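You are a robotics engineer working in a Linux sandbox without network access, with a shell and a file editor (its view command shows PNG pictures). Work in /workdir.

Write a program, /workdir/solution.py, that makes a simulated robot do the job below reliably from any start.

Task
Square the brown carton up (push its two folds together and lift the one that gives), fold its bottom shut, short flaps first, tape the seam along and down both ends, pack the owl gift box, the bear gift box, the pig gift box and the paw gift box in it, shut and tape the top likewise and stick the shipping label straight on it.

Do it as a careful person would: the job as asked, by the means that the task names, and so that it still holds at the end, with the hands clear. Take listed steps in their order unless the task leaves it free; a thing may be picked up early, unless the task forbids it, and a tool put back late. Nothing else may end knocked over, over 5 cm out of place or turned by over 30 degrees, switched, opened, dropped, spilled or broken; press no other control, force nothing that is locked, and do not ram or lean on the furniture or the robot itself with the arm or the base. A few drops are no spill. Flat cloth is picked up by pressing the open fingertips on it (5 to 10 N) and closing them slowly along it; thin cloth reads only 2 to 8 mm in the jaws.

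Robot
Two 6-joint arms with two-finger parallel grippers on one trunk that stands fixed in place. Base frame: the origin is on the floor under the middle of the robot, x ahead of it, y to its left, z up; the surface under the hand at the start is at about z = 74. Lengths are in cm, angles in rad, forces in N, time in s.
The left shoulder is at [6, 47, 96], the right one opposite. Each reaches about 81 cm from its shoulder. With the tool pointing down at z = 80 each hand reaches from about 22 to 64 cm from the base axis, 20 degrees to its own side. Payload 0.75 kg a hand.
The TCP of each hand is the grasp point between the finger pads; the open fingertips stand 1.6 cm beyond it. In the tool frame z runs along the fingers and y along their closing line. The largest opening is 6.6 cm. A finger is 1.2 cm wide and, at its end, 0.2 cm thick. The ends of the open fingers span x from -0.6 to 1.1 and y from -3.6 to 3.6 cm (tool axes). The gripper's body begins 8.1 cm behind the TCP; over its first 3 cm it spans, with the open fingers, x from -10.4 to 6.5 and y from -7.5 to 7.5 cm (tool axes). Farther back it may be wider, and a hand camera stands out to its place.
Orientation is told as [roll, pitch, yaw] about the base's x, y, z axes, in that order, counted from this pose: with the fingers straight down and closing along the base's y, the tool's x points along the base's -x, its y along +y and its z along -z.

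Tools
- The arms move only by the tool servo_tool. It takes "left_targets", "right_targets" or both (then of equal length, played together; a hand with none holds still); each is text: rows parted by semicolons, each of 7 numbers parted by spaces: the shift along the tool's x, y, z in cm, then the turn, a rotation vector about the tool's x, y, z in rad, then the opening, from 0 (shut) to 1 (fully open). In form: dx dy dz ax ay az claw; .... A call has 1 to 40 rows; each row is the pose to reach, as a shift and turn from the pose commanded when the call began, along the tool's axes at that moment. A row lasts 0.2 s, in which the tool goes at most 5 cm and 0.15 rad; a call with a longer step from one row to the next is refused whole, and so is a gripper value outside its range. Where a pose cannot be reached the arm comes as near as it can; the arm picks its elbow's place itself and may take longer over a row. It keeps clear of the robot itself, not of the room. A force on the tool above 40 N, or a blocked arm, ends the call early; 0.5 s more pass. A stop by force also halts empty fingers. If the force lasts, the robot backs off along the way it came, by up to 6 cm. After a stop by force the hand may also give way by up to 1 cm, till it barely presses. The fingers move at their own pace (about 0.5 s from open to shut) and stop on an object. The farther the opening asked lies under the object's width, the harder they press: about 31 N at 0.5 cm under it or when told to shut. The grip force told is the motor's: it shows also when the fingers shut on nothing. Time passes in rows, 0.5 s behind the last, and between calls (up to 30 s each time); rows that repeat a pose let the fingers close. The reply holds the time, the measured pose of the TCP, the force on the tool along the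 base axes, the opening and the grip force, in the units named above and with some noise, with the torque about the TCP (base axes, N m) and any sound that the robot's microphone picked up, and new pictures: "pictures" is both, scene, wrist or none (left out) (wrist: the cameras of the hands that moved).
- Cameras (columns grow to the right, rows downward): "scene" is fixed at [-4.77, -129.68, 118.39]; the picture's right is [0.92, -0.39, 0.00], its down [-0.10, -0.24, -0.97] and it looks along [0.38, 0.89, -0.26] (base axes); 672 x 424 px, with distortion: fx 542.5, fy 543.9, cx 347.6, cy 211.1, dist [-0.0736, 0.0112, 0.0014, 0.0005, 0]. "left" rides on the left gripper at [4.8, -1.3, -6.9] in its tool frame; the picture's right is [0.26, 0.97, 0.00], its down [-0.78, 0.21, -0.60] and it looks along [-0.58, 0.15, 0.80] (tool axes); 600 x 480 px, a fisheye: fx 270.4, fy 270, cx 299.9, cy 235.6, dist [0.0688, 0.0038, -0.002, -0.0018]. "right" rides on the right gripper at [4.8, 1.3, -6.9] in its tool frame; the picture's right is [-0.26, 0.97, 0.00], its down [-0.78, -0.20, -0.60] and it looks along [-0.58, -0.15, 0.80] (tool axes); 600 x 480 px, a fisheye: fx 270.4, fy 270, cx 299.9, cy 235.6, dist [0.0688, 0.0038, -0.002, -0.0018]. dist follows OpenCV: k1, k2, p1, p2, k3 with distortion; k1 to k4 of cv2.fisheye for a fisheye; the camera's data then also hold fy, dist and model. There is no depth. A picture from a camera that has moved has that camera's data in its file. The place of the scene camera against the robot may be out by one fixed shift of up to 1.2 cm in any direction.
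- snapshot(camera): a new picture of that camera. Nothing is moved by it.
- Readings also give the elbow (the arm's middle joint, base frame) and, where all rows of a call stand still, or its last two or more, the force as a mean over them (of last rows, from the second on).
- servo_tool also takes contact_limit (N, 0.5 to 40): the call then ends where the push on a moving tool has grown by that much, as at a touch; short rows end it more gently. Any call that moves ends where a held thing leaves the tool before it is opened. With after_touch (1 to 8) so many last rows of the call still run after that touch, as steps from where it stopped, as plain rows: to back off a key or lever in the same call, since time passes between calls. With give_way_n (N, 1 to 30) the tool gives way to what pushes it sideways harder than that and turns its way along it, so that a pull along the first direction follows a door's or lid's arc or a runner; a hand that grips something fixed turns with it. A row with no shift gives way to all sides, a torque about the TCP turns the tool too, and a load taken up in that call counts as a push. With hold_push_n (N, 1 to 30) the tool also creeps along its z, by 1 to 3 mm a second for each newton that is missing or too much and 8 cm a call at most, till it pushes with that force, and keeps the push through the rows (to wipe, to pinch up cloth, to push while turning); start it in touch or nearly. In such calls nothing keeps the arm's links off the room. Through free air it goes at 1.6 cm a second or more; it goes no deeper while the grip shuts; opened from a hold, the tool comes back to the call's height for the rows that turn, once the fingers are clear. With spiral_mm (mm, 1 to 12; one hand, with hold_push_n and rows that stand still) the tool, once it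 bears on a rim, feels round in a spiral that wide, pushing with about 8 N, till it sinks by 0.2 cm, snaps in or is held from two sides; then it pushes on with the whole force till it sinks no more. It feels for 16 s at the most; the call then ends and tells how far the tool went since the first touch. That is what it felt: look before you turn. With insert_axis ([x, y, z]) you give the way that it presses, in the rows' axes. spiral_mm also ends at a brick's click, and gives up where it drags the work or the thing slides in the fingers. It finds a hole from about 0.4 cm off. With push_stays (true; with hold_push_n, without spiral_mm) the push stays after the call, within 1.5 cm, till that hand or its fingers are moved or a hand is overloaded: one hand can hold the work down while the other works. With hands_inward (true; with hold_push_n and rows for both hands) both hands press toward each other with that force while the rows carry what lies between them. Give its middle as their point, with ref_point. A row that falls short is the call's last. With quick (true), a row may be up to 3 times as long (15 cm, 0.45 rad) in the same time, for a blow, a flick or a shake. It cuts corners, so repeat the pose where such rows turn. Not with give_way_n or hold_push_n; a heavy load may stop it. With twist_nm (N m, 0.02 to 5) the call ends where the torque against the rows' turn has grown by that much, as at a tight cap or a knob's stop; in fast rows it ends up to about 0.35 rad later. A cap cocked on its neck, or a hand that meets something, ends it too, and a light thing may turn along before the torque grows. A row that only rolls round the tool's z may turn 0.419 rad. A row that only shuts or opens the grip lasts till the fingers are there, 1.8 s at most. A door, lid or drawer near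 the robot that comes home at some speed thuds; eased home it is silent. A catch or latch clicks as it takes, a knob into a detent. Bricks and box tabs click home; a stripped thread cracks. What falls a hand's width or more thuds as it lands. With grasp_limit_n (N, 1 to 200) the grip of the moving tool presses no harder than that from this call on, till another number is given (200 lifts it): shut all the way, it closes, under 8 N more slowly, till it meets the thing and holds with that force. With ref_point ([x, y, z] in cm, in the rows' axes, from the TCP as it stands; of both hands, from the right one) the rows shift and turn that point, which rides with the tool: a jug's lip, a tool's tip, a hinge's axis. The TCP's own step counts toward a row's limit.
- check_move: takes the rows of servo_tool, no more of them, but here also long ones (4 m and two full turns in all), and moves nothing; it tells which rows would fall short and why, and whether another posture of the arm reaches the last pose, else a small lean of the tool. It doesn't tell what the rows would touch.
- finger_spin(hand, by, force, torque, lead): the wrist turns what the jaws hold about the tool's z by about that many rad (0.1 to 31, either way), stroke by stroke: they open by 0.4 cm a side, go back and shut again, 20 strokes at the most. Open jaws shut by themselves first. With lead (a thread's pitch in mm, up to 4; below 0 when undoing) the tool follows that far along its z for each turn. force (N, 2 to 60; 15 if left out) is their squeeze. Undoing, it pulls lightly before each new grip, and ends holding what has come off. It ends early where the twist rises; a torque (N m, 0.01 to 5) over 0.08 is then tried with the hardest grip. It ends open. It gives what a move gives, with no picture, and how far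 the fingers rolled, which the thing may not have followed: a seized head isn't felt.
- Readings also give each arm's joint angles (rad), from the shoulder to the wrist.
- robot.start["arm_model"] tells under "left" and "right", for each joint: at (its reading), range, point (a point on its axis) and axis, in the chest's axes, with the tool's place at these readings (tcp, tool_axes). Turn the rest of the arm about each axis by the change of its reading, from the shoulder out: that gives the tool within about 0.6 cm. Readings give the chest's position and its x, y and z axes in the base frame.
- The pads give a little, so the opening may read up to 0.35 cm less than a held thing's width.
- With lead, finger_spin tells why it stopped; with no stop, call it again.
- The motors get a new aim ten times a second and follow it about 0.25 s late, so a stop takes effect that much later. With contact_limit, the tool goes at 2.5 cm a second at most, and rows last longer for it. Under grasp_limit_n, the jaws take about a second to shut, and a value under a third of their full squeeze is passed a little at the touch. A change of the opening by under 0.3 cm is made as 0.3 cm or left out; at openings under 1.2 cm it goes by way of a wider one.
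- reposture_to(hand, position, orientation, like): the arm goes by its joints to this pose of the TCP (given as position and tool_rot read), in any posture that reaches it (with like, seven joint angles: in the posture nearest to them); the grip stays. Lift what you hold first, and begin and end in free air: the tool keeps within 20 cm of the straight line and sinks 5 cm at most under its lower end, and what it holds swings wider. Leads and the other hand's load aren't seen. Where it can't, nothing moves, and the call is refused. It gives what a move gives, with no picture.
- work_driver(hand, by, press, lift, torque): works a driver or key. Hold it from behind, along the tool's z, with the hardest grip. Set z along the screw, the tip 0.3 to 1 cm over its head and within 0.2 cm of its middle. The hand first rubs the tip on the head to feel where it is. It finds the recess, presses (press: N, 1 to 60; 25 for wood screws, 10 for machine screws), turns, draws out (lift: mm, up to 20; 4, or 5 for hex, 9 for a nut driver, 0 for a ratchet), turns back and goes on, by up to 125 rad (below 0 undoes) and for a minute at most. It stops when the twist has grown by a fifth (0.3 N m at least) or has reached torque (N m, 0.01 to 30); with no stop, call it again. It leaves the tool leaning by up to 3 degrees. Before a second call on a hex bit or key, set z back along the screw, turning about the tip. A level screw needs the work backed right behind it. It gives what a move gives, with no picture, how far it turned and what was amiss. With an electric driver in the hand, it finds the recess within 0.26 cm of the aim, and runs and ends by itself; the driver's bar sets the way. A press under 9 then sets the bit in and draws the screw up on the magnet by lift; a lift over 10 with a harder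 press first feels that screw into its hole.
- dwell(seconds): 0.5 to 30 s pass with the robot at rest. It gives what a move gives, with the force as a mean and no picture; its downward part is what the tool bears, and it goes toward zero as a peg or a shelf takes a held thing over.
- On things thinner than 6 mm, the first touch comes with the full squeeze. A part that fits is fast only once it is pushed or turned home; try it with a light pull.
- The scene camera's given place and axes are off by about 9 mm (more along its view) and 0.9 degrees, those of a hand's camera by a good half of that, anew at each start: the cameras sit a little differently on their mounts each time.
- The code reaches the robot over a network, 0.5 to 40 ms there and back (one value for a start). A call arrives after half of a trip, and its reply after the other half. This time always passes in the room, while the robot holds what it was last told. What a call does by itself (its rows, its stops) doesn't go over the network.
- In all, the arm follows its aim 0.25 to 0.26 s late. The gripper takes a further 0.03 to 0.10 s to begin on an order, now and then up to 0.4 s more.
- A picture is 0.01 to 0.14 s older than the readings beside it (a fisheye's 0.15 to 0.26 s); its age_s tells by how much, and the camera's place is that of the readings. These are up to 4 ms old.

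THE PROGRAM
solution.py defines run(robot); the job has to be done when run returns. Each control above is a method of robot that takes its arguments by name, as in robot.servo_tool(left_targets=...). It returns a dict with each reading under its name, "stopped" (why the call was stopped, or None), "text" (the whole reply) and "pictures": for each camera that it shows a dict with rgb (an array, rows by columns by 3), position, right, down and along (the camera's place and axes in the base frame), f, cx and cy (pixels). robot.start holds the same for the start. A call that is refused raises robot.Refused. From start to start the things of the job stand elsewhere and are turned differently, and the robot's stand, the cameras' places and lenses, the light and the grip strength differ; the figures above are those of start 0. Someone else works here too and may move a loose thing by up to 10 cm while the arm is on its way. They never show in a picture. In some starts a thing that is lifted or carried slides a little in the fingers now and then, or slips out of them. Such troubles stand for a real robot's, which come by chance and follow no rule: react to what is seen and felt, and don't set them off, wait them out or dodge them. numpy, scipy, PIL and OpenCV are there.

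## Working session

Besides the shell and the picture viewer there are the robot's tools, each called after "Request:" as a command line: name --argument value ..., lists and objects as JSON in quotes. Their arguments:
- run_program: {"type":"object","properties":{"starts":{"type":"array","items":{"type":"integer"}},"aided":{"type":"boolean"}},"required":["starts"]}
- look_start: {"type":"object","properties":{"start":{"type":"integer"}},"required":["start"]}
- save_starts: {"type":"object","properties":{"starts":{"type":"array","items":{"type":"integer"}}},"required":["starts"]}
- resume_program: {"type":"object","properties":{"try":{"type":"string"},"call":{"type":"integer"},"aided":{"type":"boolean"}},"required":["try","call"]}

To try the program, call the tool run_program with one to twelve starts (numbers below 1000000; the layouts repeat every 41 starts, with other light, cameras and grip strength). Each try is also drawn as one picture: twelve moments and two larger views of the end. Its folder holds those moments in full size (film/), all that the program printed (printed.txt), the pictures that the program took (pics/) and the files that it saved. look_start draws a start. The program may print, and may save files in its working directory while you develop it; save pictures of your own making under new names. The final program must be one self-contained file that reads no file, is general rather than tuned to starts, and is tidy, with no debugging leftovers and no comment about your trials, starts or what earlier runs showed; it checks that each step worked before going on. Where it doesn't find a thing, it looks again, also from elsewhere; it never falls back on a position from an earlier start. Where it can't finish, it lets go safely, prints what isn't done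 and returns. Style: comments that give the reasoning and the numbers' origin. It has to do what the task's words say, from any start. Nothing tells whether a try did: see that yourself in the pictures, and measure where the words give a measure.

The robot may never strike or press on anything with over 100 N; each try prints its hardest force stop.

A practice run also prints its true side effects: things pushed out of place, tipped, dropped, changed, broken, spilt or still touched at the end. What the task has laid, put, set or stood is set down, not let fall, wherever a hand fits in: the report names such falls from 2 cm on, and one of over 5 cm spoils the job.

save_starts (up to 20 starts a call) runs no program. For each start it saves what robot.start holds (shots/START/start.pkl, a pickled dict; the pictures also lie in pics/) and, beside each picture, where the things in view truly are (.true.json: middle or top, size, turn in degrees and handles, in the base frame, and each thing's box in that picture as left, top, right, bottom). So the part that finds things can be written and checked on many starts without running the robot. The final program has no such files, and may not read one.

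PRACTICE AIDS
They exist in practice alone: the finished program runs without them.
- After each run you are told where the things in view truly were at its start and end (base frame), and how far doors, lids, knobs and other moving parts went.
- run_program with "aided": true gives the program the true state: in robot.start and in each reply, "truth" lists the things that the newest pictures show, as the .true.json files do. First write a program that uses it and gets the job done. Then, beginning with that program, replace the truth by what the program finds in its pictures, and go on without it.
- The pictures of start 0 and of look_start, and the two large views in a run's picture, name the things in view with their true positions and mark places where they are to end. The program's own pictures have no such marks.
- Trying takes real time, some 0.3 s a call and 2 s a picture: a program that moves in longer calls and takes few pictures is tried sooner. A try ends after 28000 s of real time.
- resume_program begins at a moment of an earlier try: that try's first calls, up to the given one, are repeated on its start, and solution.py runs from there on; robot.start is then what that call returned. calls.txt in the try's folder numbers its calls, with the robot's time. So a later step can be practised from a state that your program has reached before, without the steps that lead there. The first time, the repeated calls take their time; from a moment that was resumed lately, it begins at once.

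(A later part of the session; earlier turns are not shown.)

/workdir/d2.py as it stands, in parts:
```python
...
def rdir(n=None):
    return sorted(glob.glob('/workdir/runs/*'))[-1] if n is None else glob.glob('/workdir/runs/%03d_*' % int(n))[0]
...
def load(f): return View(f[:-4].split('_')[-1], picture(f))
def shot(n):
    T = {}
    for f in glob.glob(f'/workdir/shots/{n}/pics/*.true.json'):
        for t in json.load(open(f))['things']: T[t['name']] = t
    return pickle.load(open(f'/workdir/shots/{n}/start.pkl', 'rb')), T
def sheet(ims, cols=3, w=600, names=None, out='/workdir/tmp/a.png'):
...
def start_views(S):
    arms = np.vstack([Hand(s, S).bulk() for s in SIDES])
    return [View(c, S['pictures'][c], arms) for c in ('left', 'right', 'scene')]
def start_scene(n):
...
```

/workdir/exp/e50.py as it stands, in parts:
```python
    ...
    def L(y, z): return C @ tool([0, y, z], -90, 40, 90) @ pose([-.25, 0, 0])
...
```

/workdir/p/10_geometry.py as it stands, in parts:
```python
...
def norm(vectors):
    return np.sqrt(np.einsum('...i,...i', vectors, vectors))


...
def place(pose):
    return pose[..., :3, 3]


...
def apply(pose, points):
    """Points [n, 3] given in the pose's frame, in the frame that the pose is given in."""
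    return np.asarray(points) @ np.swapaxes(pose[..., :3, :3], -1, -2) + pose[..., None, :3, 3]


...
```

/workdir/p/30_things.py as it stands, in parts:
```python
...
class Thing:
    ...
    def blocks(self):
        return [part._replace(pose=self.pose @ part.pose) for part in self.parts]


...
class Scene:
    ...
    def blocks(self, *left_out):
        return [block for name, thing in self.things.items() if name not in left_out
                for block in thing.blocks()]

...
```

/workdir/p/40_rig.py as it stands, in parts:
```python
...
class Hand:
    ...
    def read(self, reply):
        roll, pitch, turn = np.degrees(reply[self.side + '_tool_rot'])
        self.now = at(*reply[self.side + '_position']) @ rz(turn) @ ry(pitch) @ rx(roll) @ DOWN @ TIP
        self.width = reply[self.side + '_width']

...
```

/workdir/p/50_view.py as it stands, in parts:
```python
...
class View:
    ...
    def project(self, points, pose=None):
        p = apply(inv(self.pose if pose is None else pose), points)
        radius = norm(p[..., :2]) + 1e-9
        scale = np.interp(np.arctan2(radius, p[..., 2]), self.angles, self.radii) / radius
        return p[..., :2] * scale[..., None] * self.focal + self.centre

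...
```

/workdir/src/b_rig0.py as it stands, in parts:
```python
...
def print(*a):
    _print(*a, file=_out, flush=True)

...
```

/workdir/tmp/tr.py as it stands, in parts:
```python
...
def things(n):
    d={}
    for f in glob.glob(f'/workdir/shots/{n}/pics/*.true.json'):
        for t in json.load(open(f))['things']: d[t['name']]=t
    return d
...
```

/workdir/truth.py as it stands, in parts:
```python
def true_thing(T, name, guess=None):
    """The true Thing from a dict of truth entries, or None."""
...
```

View /workdir/start0/pics/000_scene.png

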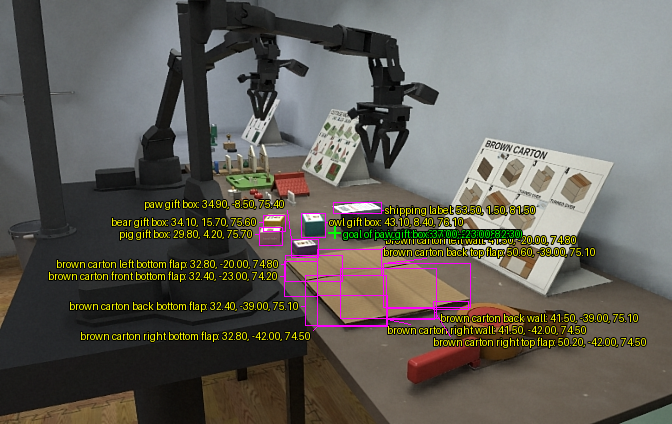

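View /workdir/start0/pics/000_left.png

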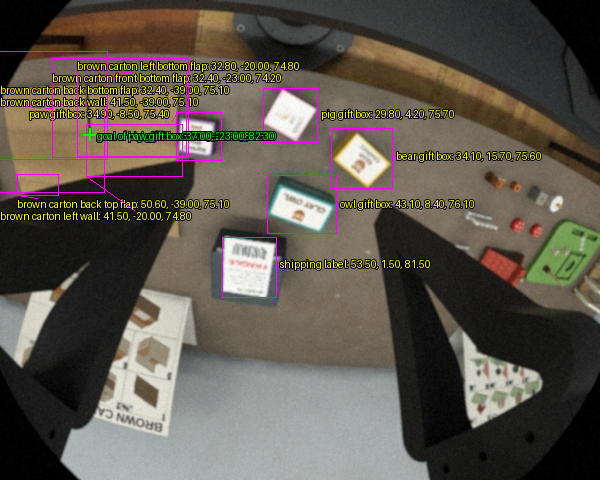

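View /workdir/start0/pics/000_right.png

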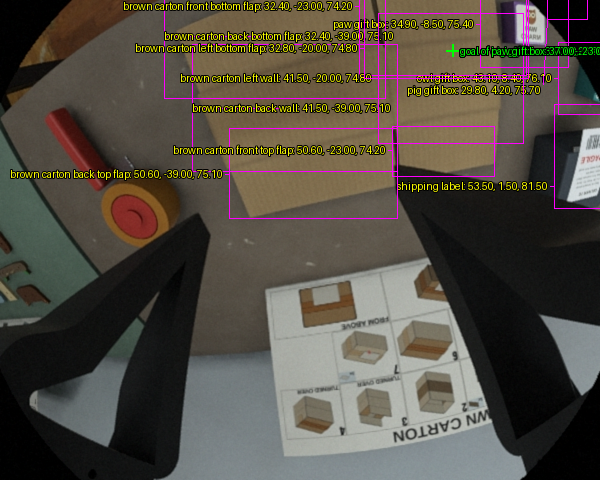

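```bash
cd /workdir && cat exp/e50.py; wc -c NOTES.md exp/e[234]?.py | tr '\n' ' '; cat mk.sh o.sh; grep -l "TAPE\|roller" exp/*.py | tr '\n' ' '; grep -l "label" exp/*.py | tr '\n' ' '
```

```text
def main(g):
    C = true_flat(g)
    W = lambda *f: np.r_[C[:3, :3] @ f, 0, 0, 0]
    def L(y, z): return C @ tool([0, y, z], -90, 40, 90) @ pose([-.25, 0, 0])
    def R(y, z, lean=35): return C @ tool([0, y, z], 90, lean, -90) @ pose([-.25, 0, 0])
    def at(s, P): return C[:3, :3].T @ (apply(g.now[s], [.25, 0, 1.6]) - apply(P(0, 0), [.25, 0, 1.6]))
    def say(tag):
        t = g.truth
        F = [(C[:3, :3].T @ g.reply[s + '_wrist_force']).round(0) for s in SIDES]
        print('@', tag, 'wall', t['brown carton right wall']['now'], 'tilt', t['brown carton']['tilt'], 'z', t['brown carton']['centre'][2], 'L', at('left', L)[1:].round(2), 'R', (at('right', R)[1:] - [0, zr]).round(2), F[0][1:], F[1][1:])
    go(g, left=L(12.5, 10), right=R(-28.5, 10), lc=0, rc=0)
    g.move(left=L(12, 1), right=R(-28.3, 1), v=5)
    g.move(left=L(12, -2), contact_limit=5); g.move(right=R(-28.3, -2), contact_limit=5)
    zl = at('left', L)[2]; zr = at('right', R)[2]; print('@', zl, zr)
    yl = at('left', L)[1]
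    for h in (0.8, 0.5, 1.0, 0.65, 1.15):
        g.move(right=R(-28.3, zr + 2), v=4); g.move(right=R(-27.9, zr + h), v=2)
        z = zr + h - (at('right', R)[2] - zr - h)
        g.move(right=R(yl - 38.3, z), v=2)
        def rows(P): return {'left': [(L(yl, zl), 0, W(0, -.5 * f, -8)) for dz, f in P], 'right': [(R(yl - 38.3, z + dz), 0, W(0, f, 0)) for dz, f in P]}
        g.play(rows([(0, f) for f in np.linspace(1, 12, 6)]), pictures='scene'); say(f'h={h} 12N')
        g.play(rows([(d, 12) for d in np.linspace(0, 1.2, 5)]), pictures='scene'); say('  lifted')
        for a in (12, 17, 22):
            g.play(rows([(1.2, f) for f in np.linspace(a, a + 5, 5)]), pictures='scene'); say(f'  {a + 5}N')
            if g.truth['brown carton right wall']['now'] > 4: break
        g.play(rows([(1.2, f) for f in np.linspace(a + 5, 4, 8)] + [(d, 4) for d in np.linspace(1.2, 0, 4)] + [(0, 0)]))
        g.move(right=R(-28.3, zr + h), v=4, pictures='scene'); say('  off')
        if g.truth['brown carton right wall']['now'] > 2.1:
            g.move(right=[R(-28, 5), R(-10, 5), R(-10, 1.0), R(-10, 5), R(-28.3, 5)], v=10, pictures='scene'); say('  pressed')
 4296 NOTES.md   810 exp/e20.py  1364 exp/e21.py   759 exp/e22.py   418 exp/e23.py   459 exp/e24.py   849 exp/e25.py   926 exp/e26.py   696 exp/e27.py  1237 exp/e28.py  1592 exp/e29.py  1507 exp/e30.py  1399 exp/e31.py   581 exp/e32.py   669 exp/e33.py   765 exp/e34.py  1413 exp/e35.py   895 exp/e36.py   762 exp/e37.py  2723 exp/e38.py  1015 exp/e39.py  1476 exp/e40.py  1972 exp/e41.py  2230 exp/e42.py  3030 exp/e43.py  1463 exp/e44.py  2230 exp/e45.py  1006 exp/e46.py  2809 exp/e47.py  1372 exp/e48.py  1705 exp/e49.py 44428 total #!/bin/bash
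cd /workdir; cat src/a_base.py src/b_rig0.py "$@" > solution.py; python3 -m py_compile solution.py
#!/bin/bash
cd /workdir; cat $(ls -dt runs/* | head -1)/out.txt
exp/e22.py exp/e23.py exp/e24.py exp/e25.py exp/e26.py exp/e27.py exp/e29.py exp/e35.py exp/e36.py exp/e37.py 
```

```bash
cd /workdir && for f in 42 29 31 35; do echo "## $f"; grep -v "print(\|def say" exp/e$f.py; done
```

```text
## 42
def main(g):
    g.snap('scene'); K = upright(g, 145)
    A = K @ pose([0, 0, 9.15]); B = pose([35, -8, 74 + 9.15], rot(Z, rad(90)))
    side = {'left': -1, 'right': 1}
    def hand(s, C, p, turn, out=0):
        m = -MIRROR[s]; p = p + (14 * np.clip((p - 15) / 23, 0, 1) if s == "left" else 0); p = min(p, 56)
        R = rot(Y, -m * rad(p)) @ axes(-m * X, x=-Z * turn)
        return C @ pose([m * (11 + out - .9), side[s] * 8.15, -4.6], R) @ pose([-.25, 0, -1.1])
    def path(d):
        P = [(shifted(A, z * Z), 38) for z in np.linspace(0, 9, 7)]
        M = shifted(B, 10 * Z)
        P += [(blend(shifted(A, 9 * Z), M, f), 38 + 15 * np.sin(f * np.pi) - 23 * f * f) for f in np.linspace(0, 1, 24)[1:]]
        P += [(M @ pose(R=rot(X, d * ph)), 15 * np.cos(ph)) for ph in np.linspace(0, np.pi, 40)[1:]]
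        return P + [(shifted(P[-1][0], -z * Z), -15 - min(20, 3 * z)) for z in np.linspace(0, 10.2, 11)[1:]]
    best = []
    for d in (1, -1):
        pick = {}
        for s in SIDES:
            o = []
            for turn in (1, -1):
                q = ik(s, hand(s, *path(d)[0], turn)); Q = []
                for C, p in path(d):
                    q = ik_near(s, hand(s, C, p, turn), q); Q.append(q)
                Q = np.array(Q); o.append((min((Q - Q_LO).min(), (Q_HI - Q).min(), Q[:, 4].min()), turn))
            pick[s] = max(o)
        best.append((min(v[0] for v in pick.values()), d, pick))
    H = lambda s, C, p, out=0: hand(s, C, p, pick[s][1], out)
    go(g, **{s: shifted(H(s, A, 38, 4), 14 * Z) for s in SIDES}, lc=.35, rc=.35, flip={s: False for s in SIDES})
    g.move(**{s: [H(s, A, 38, 3.5)] for s in SIDES}, v=8, pictures='wrist')
    g.move(**{s: [H(s, A, 38, 0)] for s in SIDES}, v=3, pictures='both'); state(g)
    g.move(lc=0, rc=0, hold=4)
    P = path(d)
    for i in range(0, len(P), 14):
        g.play({s: [(H(s, C, p), 0) for C, p in P[i:i + 14]] for s in SIDES}, pictures='scene'); state(g)
    g.move(lc=.25, rc=.25, hold=3)
    g.move(**{s: [H(s, *P[-1], 4), shifted(H(s, *P[-1], 4), 10 * Z)] for s in SIDES}, v=8, pictures='scene'); state(g)
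## 29
def main(g):
    global GRIP
    g.snap('scene'); K = g.mem['K'] = upright(g, 145)
    G0 = pose([41.5, -46.7, 76.9], rot(Z, rad(6)))
    tests = ((5.4, 0.5), (3.0, 1.1), (4.6, 1.1))
    for u, w in tests:
        gr = lambda beta: pose([u + .25, 0, w - 1.1], rot(Y, -rad(beta)) @ rot(Z, np.pi) @ DOWN) @ pose([-.25, 0, -1.1])
        GRIP = gr(0); G = G0 @ GRIP
        q = ik('right', G); q[5] = np.clip(q[5], -3.0, 3.0); G = fk('right', q)[0]
        go(g, right=shifted(G, 6 * Z), rc=0.8)
        g.move(right=G, v=8); g.move(rc=0, hold=4)
        g.move(right=shifted(G, 22 * Z), v=8, hold=8, pictures='scene')
        T = true_gun(g.truth['red tape gun'], g.now['right'] @ inv(gr(45)))[0]
        D = inv(g.now['right'] @ inv(GRIP)) @ T
        beta = deg(rotvec(D[:3, :3])[1]); ix = np.ix_([0, 2], [0, 2])
        if (u, w) == tests[-1]: break
        nose = pose([24.3, 0, -2.9])
        g.move(right=[G @ inv(GRIP) @ nose @ pose(R=rot(Y, rad(b))) @ inv(nose) @ gr(b) for b in np.linspace(beta, 0, 6)], v=7)
        G0 = pose(t['handles'][0], rot(Z, rad(t['yaw'])))
    GRIP = inv(T) @ g.now['right']
    L = lambda z, x=6: K @ tool([x, 0, z], 160, 35)
    go(g, left=L(28), lc=1)
    g.move(left=L(17.0), v=5)
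    go(g, right=gun_pose(K, -18, 16, -50), pictures='both'); roller(g, K); g.snap('left')
    g.mem['GRIP'] = GRIP
## 31
def main(g):
    global GRIP
    GRIP = g.mem['GRIP']; g.snap('scene'); K = upright(g, 145)
    y = 5.0
    to = lambda *k: stroke(g, K, *k, y=y)
    g.move(right=gun_pose(K, -9, 22, 10, y)); g.mem['key'] = (-9, 22, 10, 0, 0)
    H = 19.55; F = -12
    def lay(a, b): to((a, H + 1, 10, 0, 0), (a, H, 10, 0, 0), (a, H, 10, 0, F), (b, H, 10, 0, F))
    def up(b): to((b, H, 10, 0, 0), (b, H + 1, 10, 0, 0))
    lay(-9, -7); up(-7); lay(-5, -2); up(-2); lay(3, 7)
    to((-3, H, 10, 0, F)); to((8, H, 10, 0, F))
    to((8, H, -20, 0, -6))
    for t in (-28, -36, -44, -52):
        to((8, H, t, 0, -5))
        if 'snap' in g.reply.get('heard', ''): break
    to((8, H + 3, t, 0, 0), (4, H + 3, 10, 0, 0))
    y = 0
    g.move(right=gun_pose(K, 4, H + 3, 10, y))
    lay(4, 8)
    to((9, H, 35, 0, -10), (10, H, 55, 0, -8))
    to((11.3, H, 62, 0, -8))
    to((12.3, H, 66, 0, -8))
    to((12.3, 18, 68, 0, -2))
    to((12.6, 17.5, 68, -5, -2))
    to((12.6, 14, 68, -5, -1)); state(g)
    for t in (60, 52, 44, 36, 28):
        to((12.6, 14, t, -5, -1))
        if 'snap' in g.reply.get('heard', ''): break
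    to((12.6, 14, t, 0, 0), (16, 14, t, 0, 0), (16, 26, 10, 0, 0)); state(g)
    g.move(left=shifted(g.cmd['left'], [0, 5, 8]))
    g.move(right=[gun_pose(K, 5, 26, 0, 10), gun_pose(K, -22, 22, 0, 22)])
    go(g, left=aim('left', apply(K, [11, 0, 16]), -55, 45, 20, 15), lc=1, pictures='both')
## 35
def main(g):
    global GRIP
    GRIP = g.mem['GRIP']
    g.snap('scene'); K = g.mem['K'] = upright(g, 145)
    G0 = pose([43, -50, 76.9], rot(Z, rad(15)))
    gr = lambda beta: pose([4.85, 0, 0], rot(Y, -rad(beta)) @ rot(Z, np.pi) @ DOWN) @ pose([-.25, 0, -1.1])
    nose = pose([24.3, 0, -2.9])
    path = [G0 @ nose @ pose(R=rot(Y, rad(b))) @ inv(nose) @ gr(b) for b in np.linspace(45, 0, 6)]
    g.move(right=[shifted(path[0], 10 * Z), path[0]]); g.move(right=path, v=7)
    g.move(rc=0.8, hold=3); g.move(right=shifted(path[-1], 20 * Z))
    t = {'centre': [48.0, 25.6, 81.5], 'yaw': -65}
    B = pose(t['centre'], rot(Z, rad(t['yaw'] + 90)))
    def H(x, z, p): return pose([x, 0, z], rot(Y, rad(p)) @ axes(X, x=-Y)) @ pose([0, 0, -1.6])
    g.move(left=shifted(g.cmd['left'], [0, 5, 5]))
    go(g, left=B @ H(-8, 8, 25), lc=0.3)
    g.move(left=B @ H(-7.5, 0.3, 20), v=6, pictures='both'); lab()
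    g.move(left=B @ H(-4.1, 0, 20), v=3, pictures='both'); lab()
    g.move(lc=0, hold=4, pictures='both'); lab()
    g.move(left=B @ H(-6, 0.7, 20), v=3, pictures='both'); lab()
    g.move(left=B @ H(-9, 3, 20), v=3, pictures='both'); lab()
    g.move(left=B @ H(-11, 16, 20), v=6, pictures='both'); lab()
    g.mem['B'] = B
```

```bash
cd /workdir && for f in 47 11 14 36 37; do echo "## $f"; grep -v "print(\|def say" exp/e$f.py; done; ls runs/060_start16 runs/060_start16/pics | head -20; cat shots/0/pics/*right.true.json | head -c 2500
```

```text
## 47
def main(g):
    K = pose([37.5, -3, 74], rot(Z, rad(95)))
    L = lambda z: K @ tool([1, 6, z], 200, 20)
    def H(C, out=0, p=25):
        return C @ pose([-(11 + out - 1.9), 8.15, -4.6], rot(Y, rad(p)) @ axes(X, x=-Z)) @ pose([-.25, 0, -1.1])
    A = K @ pose([0, 0, 9.15])
    g.play({'left': [(g.cmd['left'], 0, vec(0, 0, -f, 0, 0, 0)) for f in (10, 5, 0)]})
    g.move(left=[L(26), shifted(L(32), [0, 25, 0])])
    K = pose([38, -2, 74], rot(Z, rad(90)))
    E = lambda t, up=0: K @ pose([11.2, 0, up], rot(Y, rad(t))) @ pose([-11.2, 0, 9.15], rot(X, np.pi))
    g.move(right=H(shifted(A, 8 * Z)), v=6)
    M = shifted(K, 20 * Z) @ pose(R=rot(X, rad(90)))
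    g.move(right=[H(blend(shifted(A, 8 * Z), M, f)) for f in np.linspace(.1, 1, 10)] + [H(blend(M, E(32, 4), f)) for f in np.linspace(.1, 1, 10)], pictures='scene'); state(g)
    g.move(right=[H(E(t), 0, 25 - 32 + t) for t in np.linspace(32, 0, 9)], v=6, pictures='scene'); state(g)
    g.move(rc=.15, hold=3); g.move(right=[H(E(0), 4, -7), H(E(0, 10), 4, -7)], v=8, pictures='scene'); state(g)
    K = upright(g, 90); K2 = pose([37, -11, 74], rot(Z, rad(143)))
    def cage(s, K, out=0, f=0):
        m = -MIRROR[s]; n = m * unit([1, -1, 0])
        T = K @ tool(vec(m * 11.3, -m * 8.3, 8.8) + (out - 2.6 + .4) * n, 135 if m > 0 else -20, 42 if m > 0 else 36, 0 if m > 0 else -20)
        return (T, .8, np.r_[-f * K[:3, :3] @ n, 0, 0, 0]) if f else T
    go(g, **{s: shifted(cage(s, K, 5), 14 * Z) for s in SIDES}, lc=.8, rc=.8, flip={s: False for s in SIDES})
    g.move(**{s: [cage(s, K, 4), cage(s, K, .5)] for s in SIDES}, v=8)
    g.play({s: [cage(s, K, 0, f) for f in (1, 2, 3)] + [cage(s, blend(K, K2, u), 0, 3) for u in np.linspace(0, 1, 25)] for s in SIDES}, pictures='scene'); state(g)
    g.move(**{s: [cage(s, K2, 3), shifted(cage(s, K2, 4), 15 * Z)] for s in SIDES}, v=8)
    K = K2
    def P(s, th, r, long, lean=30):
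        m = -MIRROR[s]
        F = K @ (pose([0, -m * 8.2, 10.3], rot(Z, m * np.pi / 2)) if long else pose([m * 11.17, 0, 9.9], rot(Z, (m + 1) * np.pi / 2)))
        return F @ tool([r * np.sin(rad(th)), 0, r * np.cos(rad(th))], 0 if not long or m < 0 else 40, lean, 0 if long else m * 90)
    def both(long, *a, **k):
        g.move(**{s: [P(s, x[0], x[1], long, x[2]) for x in a] for s in SIDES}, pictures='scene', v=5, **k); state(g)
    go(g, **{s: P(s, -15, 13, 0, 25) for s in SIDES}, lc=0, rc=0)
    both(0, (-15, 6.5, 25), (0, 6.5, 25), (20, 6.5, 25), (45, 6.5, 25), (65, 6.2, 25), (88, 5.8, 25), (100, 5.5, 22))
    dwell(g, 20)
    both(0, (88, 5.8, 25), (65, 6.5, 25), (30, 7, 25), (0, 12, 25))
    go(g, **{s: P(s, -15, 13, 1, 45) for s in SIDES}, lc=0, rc=0)
    both(1, (-15, 6.5, 45), (0, 6.5, 45), (20, 6.5, 45))
    both(1, (35, 6.3, 45))
    both(1, (50, 6.2, 45), (65, 5.8, 45), (85, 5.2, 45))
## 11
def main(g):
    C = g.mem['C'] = true_flat(g); ey = C[:3, 1]
    def P(p, az, lean, edge):
        R = axes(heading(rad(az)) * np.sin(rad(lean)) - Z * np.cos(rad(lean)), x=edge)
        return C @ pose(np.array(p) - R @ [0.25, 0, 1.6], R)
    L = lambda y, z: P([0, y, z], -90, 35, -X)
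    R = lambda y, z: P([-1, y, z], 90, 30, -X)
    go(g, left=L(12.5, 10), right=R(-29, 10), lc=0, rc=0)
    g.move(left=L(12, 1.5), right=R(-28.5, 1.5), v=5)
    g.move(left=L(12, -2), contact_limit=6)
    g.move(right=R(-28.5, -2), contact_limit=6)
    zl = g.now['left'][2, 3] - L(0, 0)[2, 3]; zr = g.now['right'][2, 3] - R(0, 0)[2, 3]
    g.move(right=R(-28.5, zr + 2), v=3)
    g.move(right=R(-28.0, zr + 0.8), v=2)
    e = g.now['right'][2, 3] - g.cmd['right'][2, 3]
    g.move(right=R(-25.0, zr + 0.8 - e), v=2, pictures='wrist'); state(g)
    for i in range(5):
        g.move(right=shifted(g.cmd['right'], ey * 0.7 + Z * 0.4), left=shifted(g.cmd['left'], -ey * 0.4), v=2, pictures='scene')
        state(g)
        if g.truth['brown carton back wall']['now'] < 172: break
    g.snap('left'); g.snap('right')
## 14
def main(g):
    g.move(left=[shifted(g.cmd['left'], [0, 2, 12]), shifted(g.cmd['left'], [-10, 24, 22])])
    g.snap('scene'); C, th = carton(g)
    G = lambda x, p=0: C @ pose([x, -16 * np.cos(rad(th)), 16 * np.sin(rad(th)) + 0.18], rot(Y, rad(p)) @ axes(X, x=-Y))
    go(g, right=shifted(G(-17, 20), Z * 8), rc=0.7)
    g.move(right=G(-16.5, 20), v=8, pictures='both')
    g.move(right=[G(-13, 18), G(-8, 5), G(-5.4)], v=5, pictures='both')
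    g.move(rc=0, hold=4, pictures='both'); state(g)
    g.move(right=shifted(G(-5.4), Z * 12), v=8, pictures='scene'); state(g)
    B = G(-5.4); R1 = rot(C[:3, 1], rad(90)) @ B[:3, :3]
    yaw = np.arctan2(C[1, 0], C[0, 0])
    R2 = rot(Z, -yaw - rad(90)) @ R1
    g.move(right=[pose([40, -22, 104], R1), pose([36, -24, 102], R2)], pictures='scene'); state(g)
    g.move(right=pose([36, -24, 92.3], R2), v=5, pictures='both'); state(g)
    g.move(rc=0.4, hold=3); g.move(right=pose([36, -24, 106], R2), v=10, pictures='both'); state(g)
## 36
def main(g):
    K = g.mem['K']
    t = {'centre': [48.0, 25.6, 81.5], 'yaw': -65}
    B = g.mem['B'] = pose(t['centre'], rot(Z, rad(t['yaw'] + 90)))
    def H(x, z, p): return pose([x, 0, z], rot(Y, rad(p)) @ axes(X, x=-Y)) @ pose([0, 0, -1.6])
    g.move(left=B @ H(-7.5, -0.6, 20), lc=0.5, v=6)
    g.move(left=B @ H(-4.1, -0.6, 20), v=3, pictures='wrist'); lab()
    g.move(lc=0, hold=4, pictures='both'); lab()
    g.move(left=B @ H(-6, 0, 20), v=3, pictures='both'); lab()
    g.move(left=B @ H(-9, 2, 20), v=3, pictures='both'); lab()
    g.move(left=B @ H(-11, 16, 20), v=6, pictures='both'); lab()
    D = K @ pose([0, 0, 18.3], rot(Z, np.pi))
    g.move(left=D @ H(-5, 6, 20), pictures='both'); lab()
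## 37
def main(g):
    K = g.mem['K']
    def H(x, z, p): return pose([x, 0, z], rot(Y, rad(p)) @ axes(X, x=-Y)) @ pose([0, 0, -1.6])
    D = K @ pose([0, 0, 18.3], rot(Z, np.pi))
    g.move(left=D @ H(-4.1, 3, 22), v=3, pictures='both'); lab()
    g.move(left=D @ H(-4.1, 0.8, 25), v=3, pictures='both'); lab()
    g.move(lc=0.2, hold=3, pictures='both'); lab()
    g.move(left=D @ H(-6, 0.8, 25), v=3, pictures='both'); lab()
    g.move(left=D @ H(-9, 1.5, 25), v=3, pictures='both'); lab()
    g.move(left=D @ H(-12, 6, 25), v=6)
    go(g, left=aim('left', D[:3, 3], -45, 65, 18, 15), lc=1, pictures='both'); lab()
runs/060_start16:
calls.txt
cmds.pkl
film
film.png
log.pkl
out.txt
pics
printed.txt
solution.py

runs/060_start16/pics:
000_left.json
000_left.png
000_right.json
000_right.png
000_scene.json
000_scene.png
010_scene.json
010_scene.png
{"time_s": 0.0, "things": [{"name": "owl gift box", "centre": [43.1, 8.4, 76.1], "size": [9.2, 5.4, 4.2], "yaw": -102.0, "tilt": 0, "foot_top_z": [74.0, 78.2], "box": [558, 42, 619, 114]}, {"name": "brown carton inside", "top": [37.0, -23.0, 82.3], "size": [20.8, 14.8], "yaw": -90.0}, {"name": "bear gift box", "centre": [34.1, 15.7, 75.6], "size": [7.0, 5.0, 3.2], "yaw": -117.0, "tilt": 0, "foot_top_z": [74.0, 77.2]}, {"name": "pig gift box", "centre": [29.8, 4.2, 75.7], "size": [5.2, 5.2, 3.4], "yaw": 160.0, "tilt": 0, "foot_top_z": [74.0, 77.4], "box": [547, -31, 587, 19]}, {"name": "paw gift box", "centre": [34.9, -8.5, 75.4], "size": [5.2, 5.2, 2.8], "yaw": 88.0, "tilt": 0, "foot_top_z": [74.0, 76.8], "box": [480, -20, 568, 67]}, {"name": "shipping label", "centre": [53.5, 1.5, 81.5], "size": [7.6, 11.4, 0.0], "yaw": -90.0, "tilt": 0, "foot_top_z": [81.4, 81.6], "box": [554, 104, 625, 208]}, {"name": "brown carton back wall", "centre":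 [41.5, -39.0, 75.1], "moves": "turns", "axis": [-1.0, 0.0, 0.0], "pivot": [41.5, -50.0, 74.9], "now": 178.0, "shut_open": [90.0, 0.0], "box": [192, 44, 397, 171]}, {"name": "brown carton right wall", "centre": [41.5, -42.0, 74.5], "moves": "turns", "axis": [-1.0, 0.0, 0.0], "pivot": [41.5, -34.0, 74.3], "now": 2.0, "shut_open": [90.0, 0.0]}, {"name": "brown carton back bottom flap", "centre": [32.4, -39.0, 75.1], "handles": [[29.1, -42.6, 75.1]], "moves": "turns", "axis": [0.0, -1.0, 0.0], "pivot": [36.4, -39.0, 75.1], "now": 0.0, "shut_open": [90.0, 0.0], "box": [164, -25, 385, 98]}, {"name": "brown carton back top flap", "centre": [50.6, -39.0, 75.1], "handles": [[53.9, -39.0, 75.1]], "moves": "turns", "axis": [0.0, 1.0, 0.0], "pivot": [46.6, -39.0, 75.1], "now": 0.0, "shut_open": [90.0, 0.0], "box": [229, 128, 397, 218]}, {"name": "brown carton right bottom flap", "centre": [32.8, -42.0, 74.5], "handles": [[29.5, -39.4, 74.4]], "moves": "turns", "axis": [0.0, 1.0, -0.03], "pivot": [36.8, -42.0, 74.5], "now": -0.0, "shut_open": [90.0, 0.0]}, {"name": "brown carton right top flap", "centre": [50.2, -42.0, 74.5], "handles": [[53.5, -42.0, 74.5]], "moves": "turns", "axis": [0.0, -1.0, 0.03], "pivot": [46.2, -42.0, 74.5], "now": -0.0, "shut_open": [90.0, 0.0]}, {"name": "brown carton front bottom flap", "centre": [32.4, -23.0, 74.2], "handles": [[29.1, -19.4, 74.2]], "moves": "turns", "axis": [0.0, 1.0, 0.0], "pivot": [36.4, -23.0, 74.2], "now": 0.0, "shut_open": [90.0, 0.0], "box": [359, -57, 526, 75]}, {"name": "brown ca
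```

```bash
cd /workdir && cat > tmp/v1.py <<'E'
exec(open('/workdir/d2.py').read())
ims=[]
for n in (0,5,9):
    S,T=shot(n); V=start_views(S)
    for k in (*GIFT_SIZES,'feeder'):
        th=true_thing(T,k); c=place(th.blocks()[0].pose)
        v=min(V[:2],key=lambda v:norm(v.project(c[None])[0]-(300,150)))
        r=55 if k=='feeder' else 42
        p=v.project(c[None])[0]
        ims.append(cv2.getRectSubPix(v.rgb,(2*r,2*r),tuple(map(float,p))))
    G=start_scene(n)[1].things['gun']; 
    ims.append(cv2.getRectSubPix(V[1].rgb,(240,240),tuple(map(float,V[1].project(apply(G.pose,[(9,0,0)]))[0]))))
sheet(ims,6,190)
E
OMP_NUM_THREADS=1 python3 tmp/v1.py; for r in 029 032 038 041 042 043 044; do ls runs/${r}_*/pics | grep png | tr '\n' ' '; echo; done; python3 -c "
import pickle;L=pickle.load(open('/workdir/runs/060_start16/log.pkl','rb'));print(type(L),len(L),L[10].keys() if hasattr(L[10],'keys') else L[10])"
```

```text
104_left.png 104_scene.png 105_scene.png 106_scene.png 107_scene.png 108_scene.png 109_scene.png 110_scene.png 111_scene.png 112_left.png 113_right.png 
107_right.png 107_scene.png 108_scene.png 109_left.png 110_scene.png 111_scene.png 112_left.png 114_scene.png 116_scene.png 117_scene.png 118_scene.png 119_scene.png 120_scene.png 
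123_right.png 123_scene.png 124_scene.png 126_scene.png 127_scene.png 128_scene.png 129_scene.png 130_scene.png 131_scene.png 132_scene.png 133_scene.png 135_scene.png 136_scene.png 137_scene.png 138_scene.png 139_scene.png 140_scene.png 141_scene.png 142_scene.png 143_scene.png 144_scene.png 145_scene.png 148_left.png 148_scene.png 
168_scene.png 169_scene.png 170_scene.png 171_scene.png 172_scene.png 173_scene.png 174_scene.png 175_scene.png 176_scene.png 177_scene.png 178_scene.png 179_scene.png 180_scene.png 181_scene.png 182_scene.png 183_scene.png 184_scene.png 185_scene.png 186_scene.png 187_scene.png 188_scene.png 
186_scene.png 187_scene.png 188_scene.png 189_scene.png 190_scene.png 191_scene.png 192_scene.png 193_scene.png 194_scene.png 195_scene.png 196_scene.png 197_scene.png 198_scene.png 199_scene.png 200_scene.png 203_left.png 203_scene.png 
206_left.png 206_scene.png 207_scene.png 214_left.png 214_scene.png 215_left.png 215_scene.png 216_left.png 216_scene.png 217_left.png 217_scene.png 218_left.png 218_scene.png 219_left.png 219_scene.png 
216_left.png 216_scene.png 218_left.png 219_left.png 219_scene.png 220_left.png 220_scene.png 221_left.png 221_scene.png 222_left.png 222_scene.png 223_left.png 223_scene.png 
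<class 'list'> 46 dict_keys(['n', 'reply', 'cmd', 'sent', 'lag', 'claw', 'mem'])
```

View /workdir/tmp/a.png

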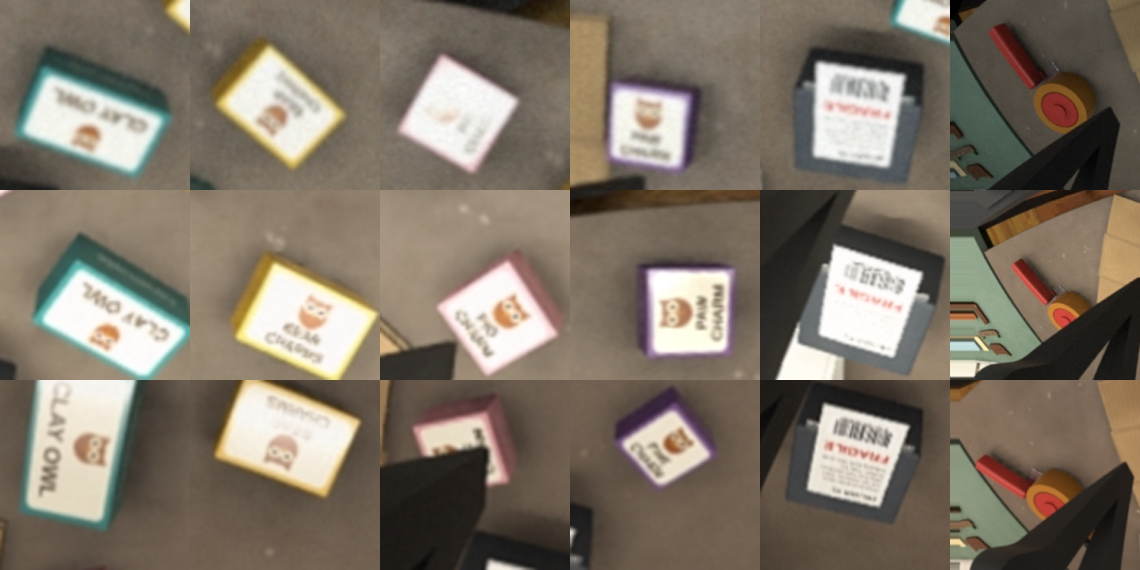

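```bash
cd /workdir && cat > tmp/v1.py <<'E'
exec(open('/workdir/d2.py').read())
fs=[f for f in sorted(glob.glob('runs/0[2345]*/pics/*t.png')) if '/000_' not in f]
import collections
d=collections.defaultdict(list)
for f in fs: d[f[5:8]].append(f.split('/')[-1][:5].replace('_',''))
print(' | '.join(k+': '+' '.join(v) for k,v in d.items()))
P=lambda r,n: rdir(r)+'/pics/'+n+'.png'
sheet([P(29,'104_left'),P(32,'107_right'),P(32,'109_left'),P(38,'123_right'),P(42,'203_left'),P(38,'124_scene')],3,400)
E
OMP_NUM_THREADS=1 python3 tmp/v1.py
```

```text
020: 032r 033r 034r 037r 039r | 021: 043r | 022: 022r | 027: 091r | 028: 099r 101l 103r 104r 105r 106r 107r 108r | 029: 104l 112l 113r | 030: 116l 118l 120l 122l 124l 126l 128l | 031: 098r 101r 104r 105l | 032: 107r 109l 112l | 033: 113l 115l 117l | 034: 115l 129l | 035: 103r 111r 119r 120l | 036: 122r | 037: 123r | 038: 123r 148l | 039: 180l | 042: 203l | 043: 206l 214l 215l 216l 217l 218l 219l | 044: 216l 218l 219l 220l 221l 222l 223l | 045: 225l 226l 227l 228l 229l 230l | 047: 241l 241r 242l 242r 243l 243r 244l 244r 245l 245r 246l 246r | 052: 218l 218r 219l 219r | 053: 223l 223r 224l 224r | 054: 220r 221r | 055: 225r 226r | 056: 227r | 057: 228r | 059: 010r 015l 015r 019l 019r
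```

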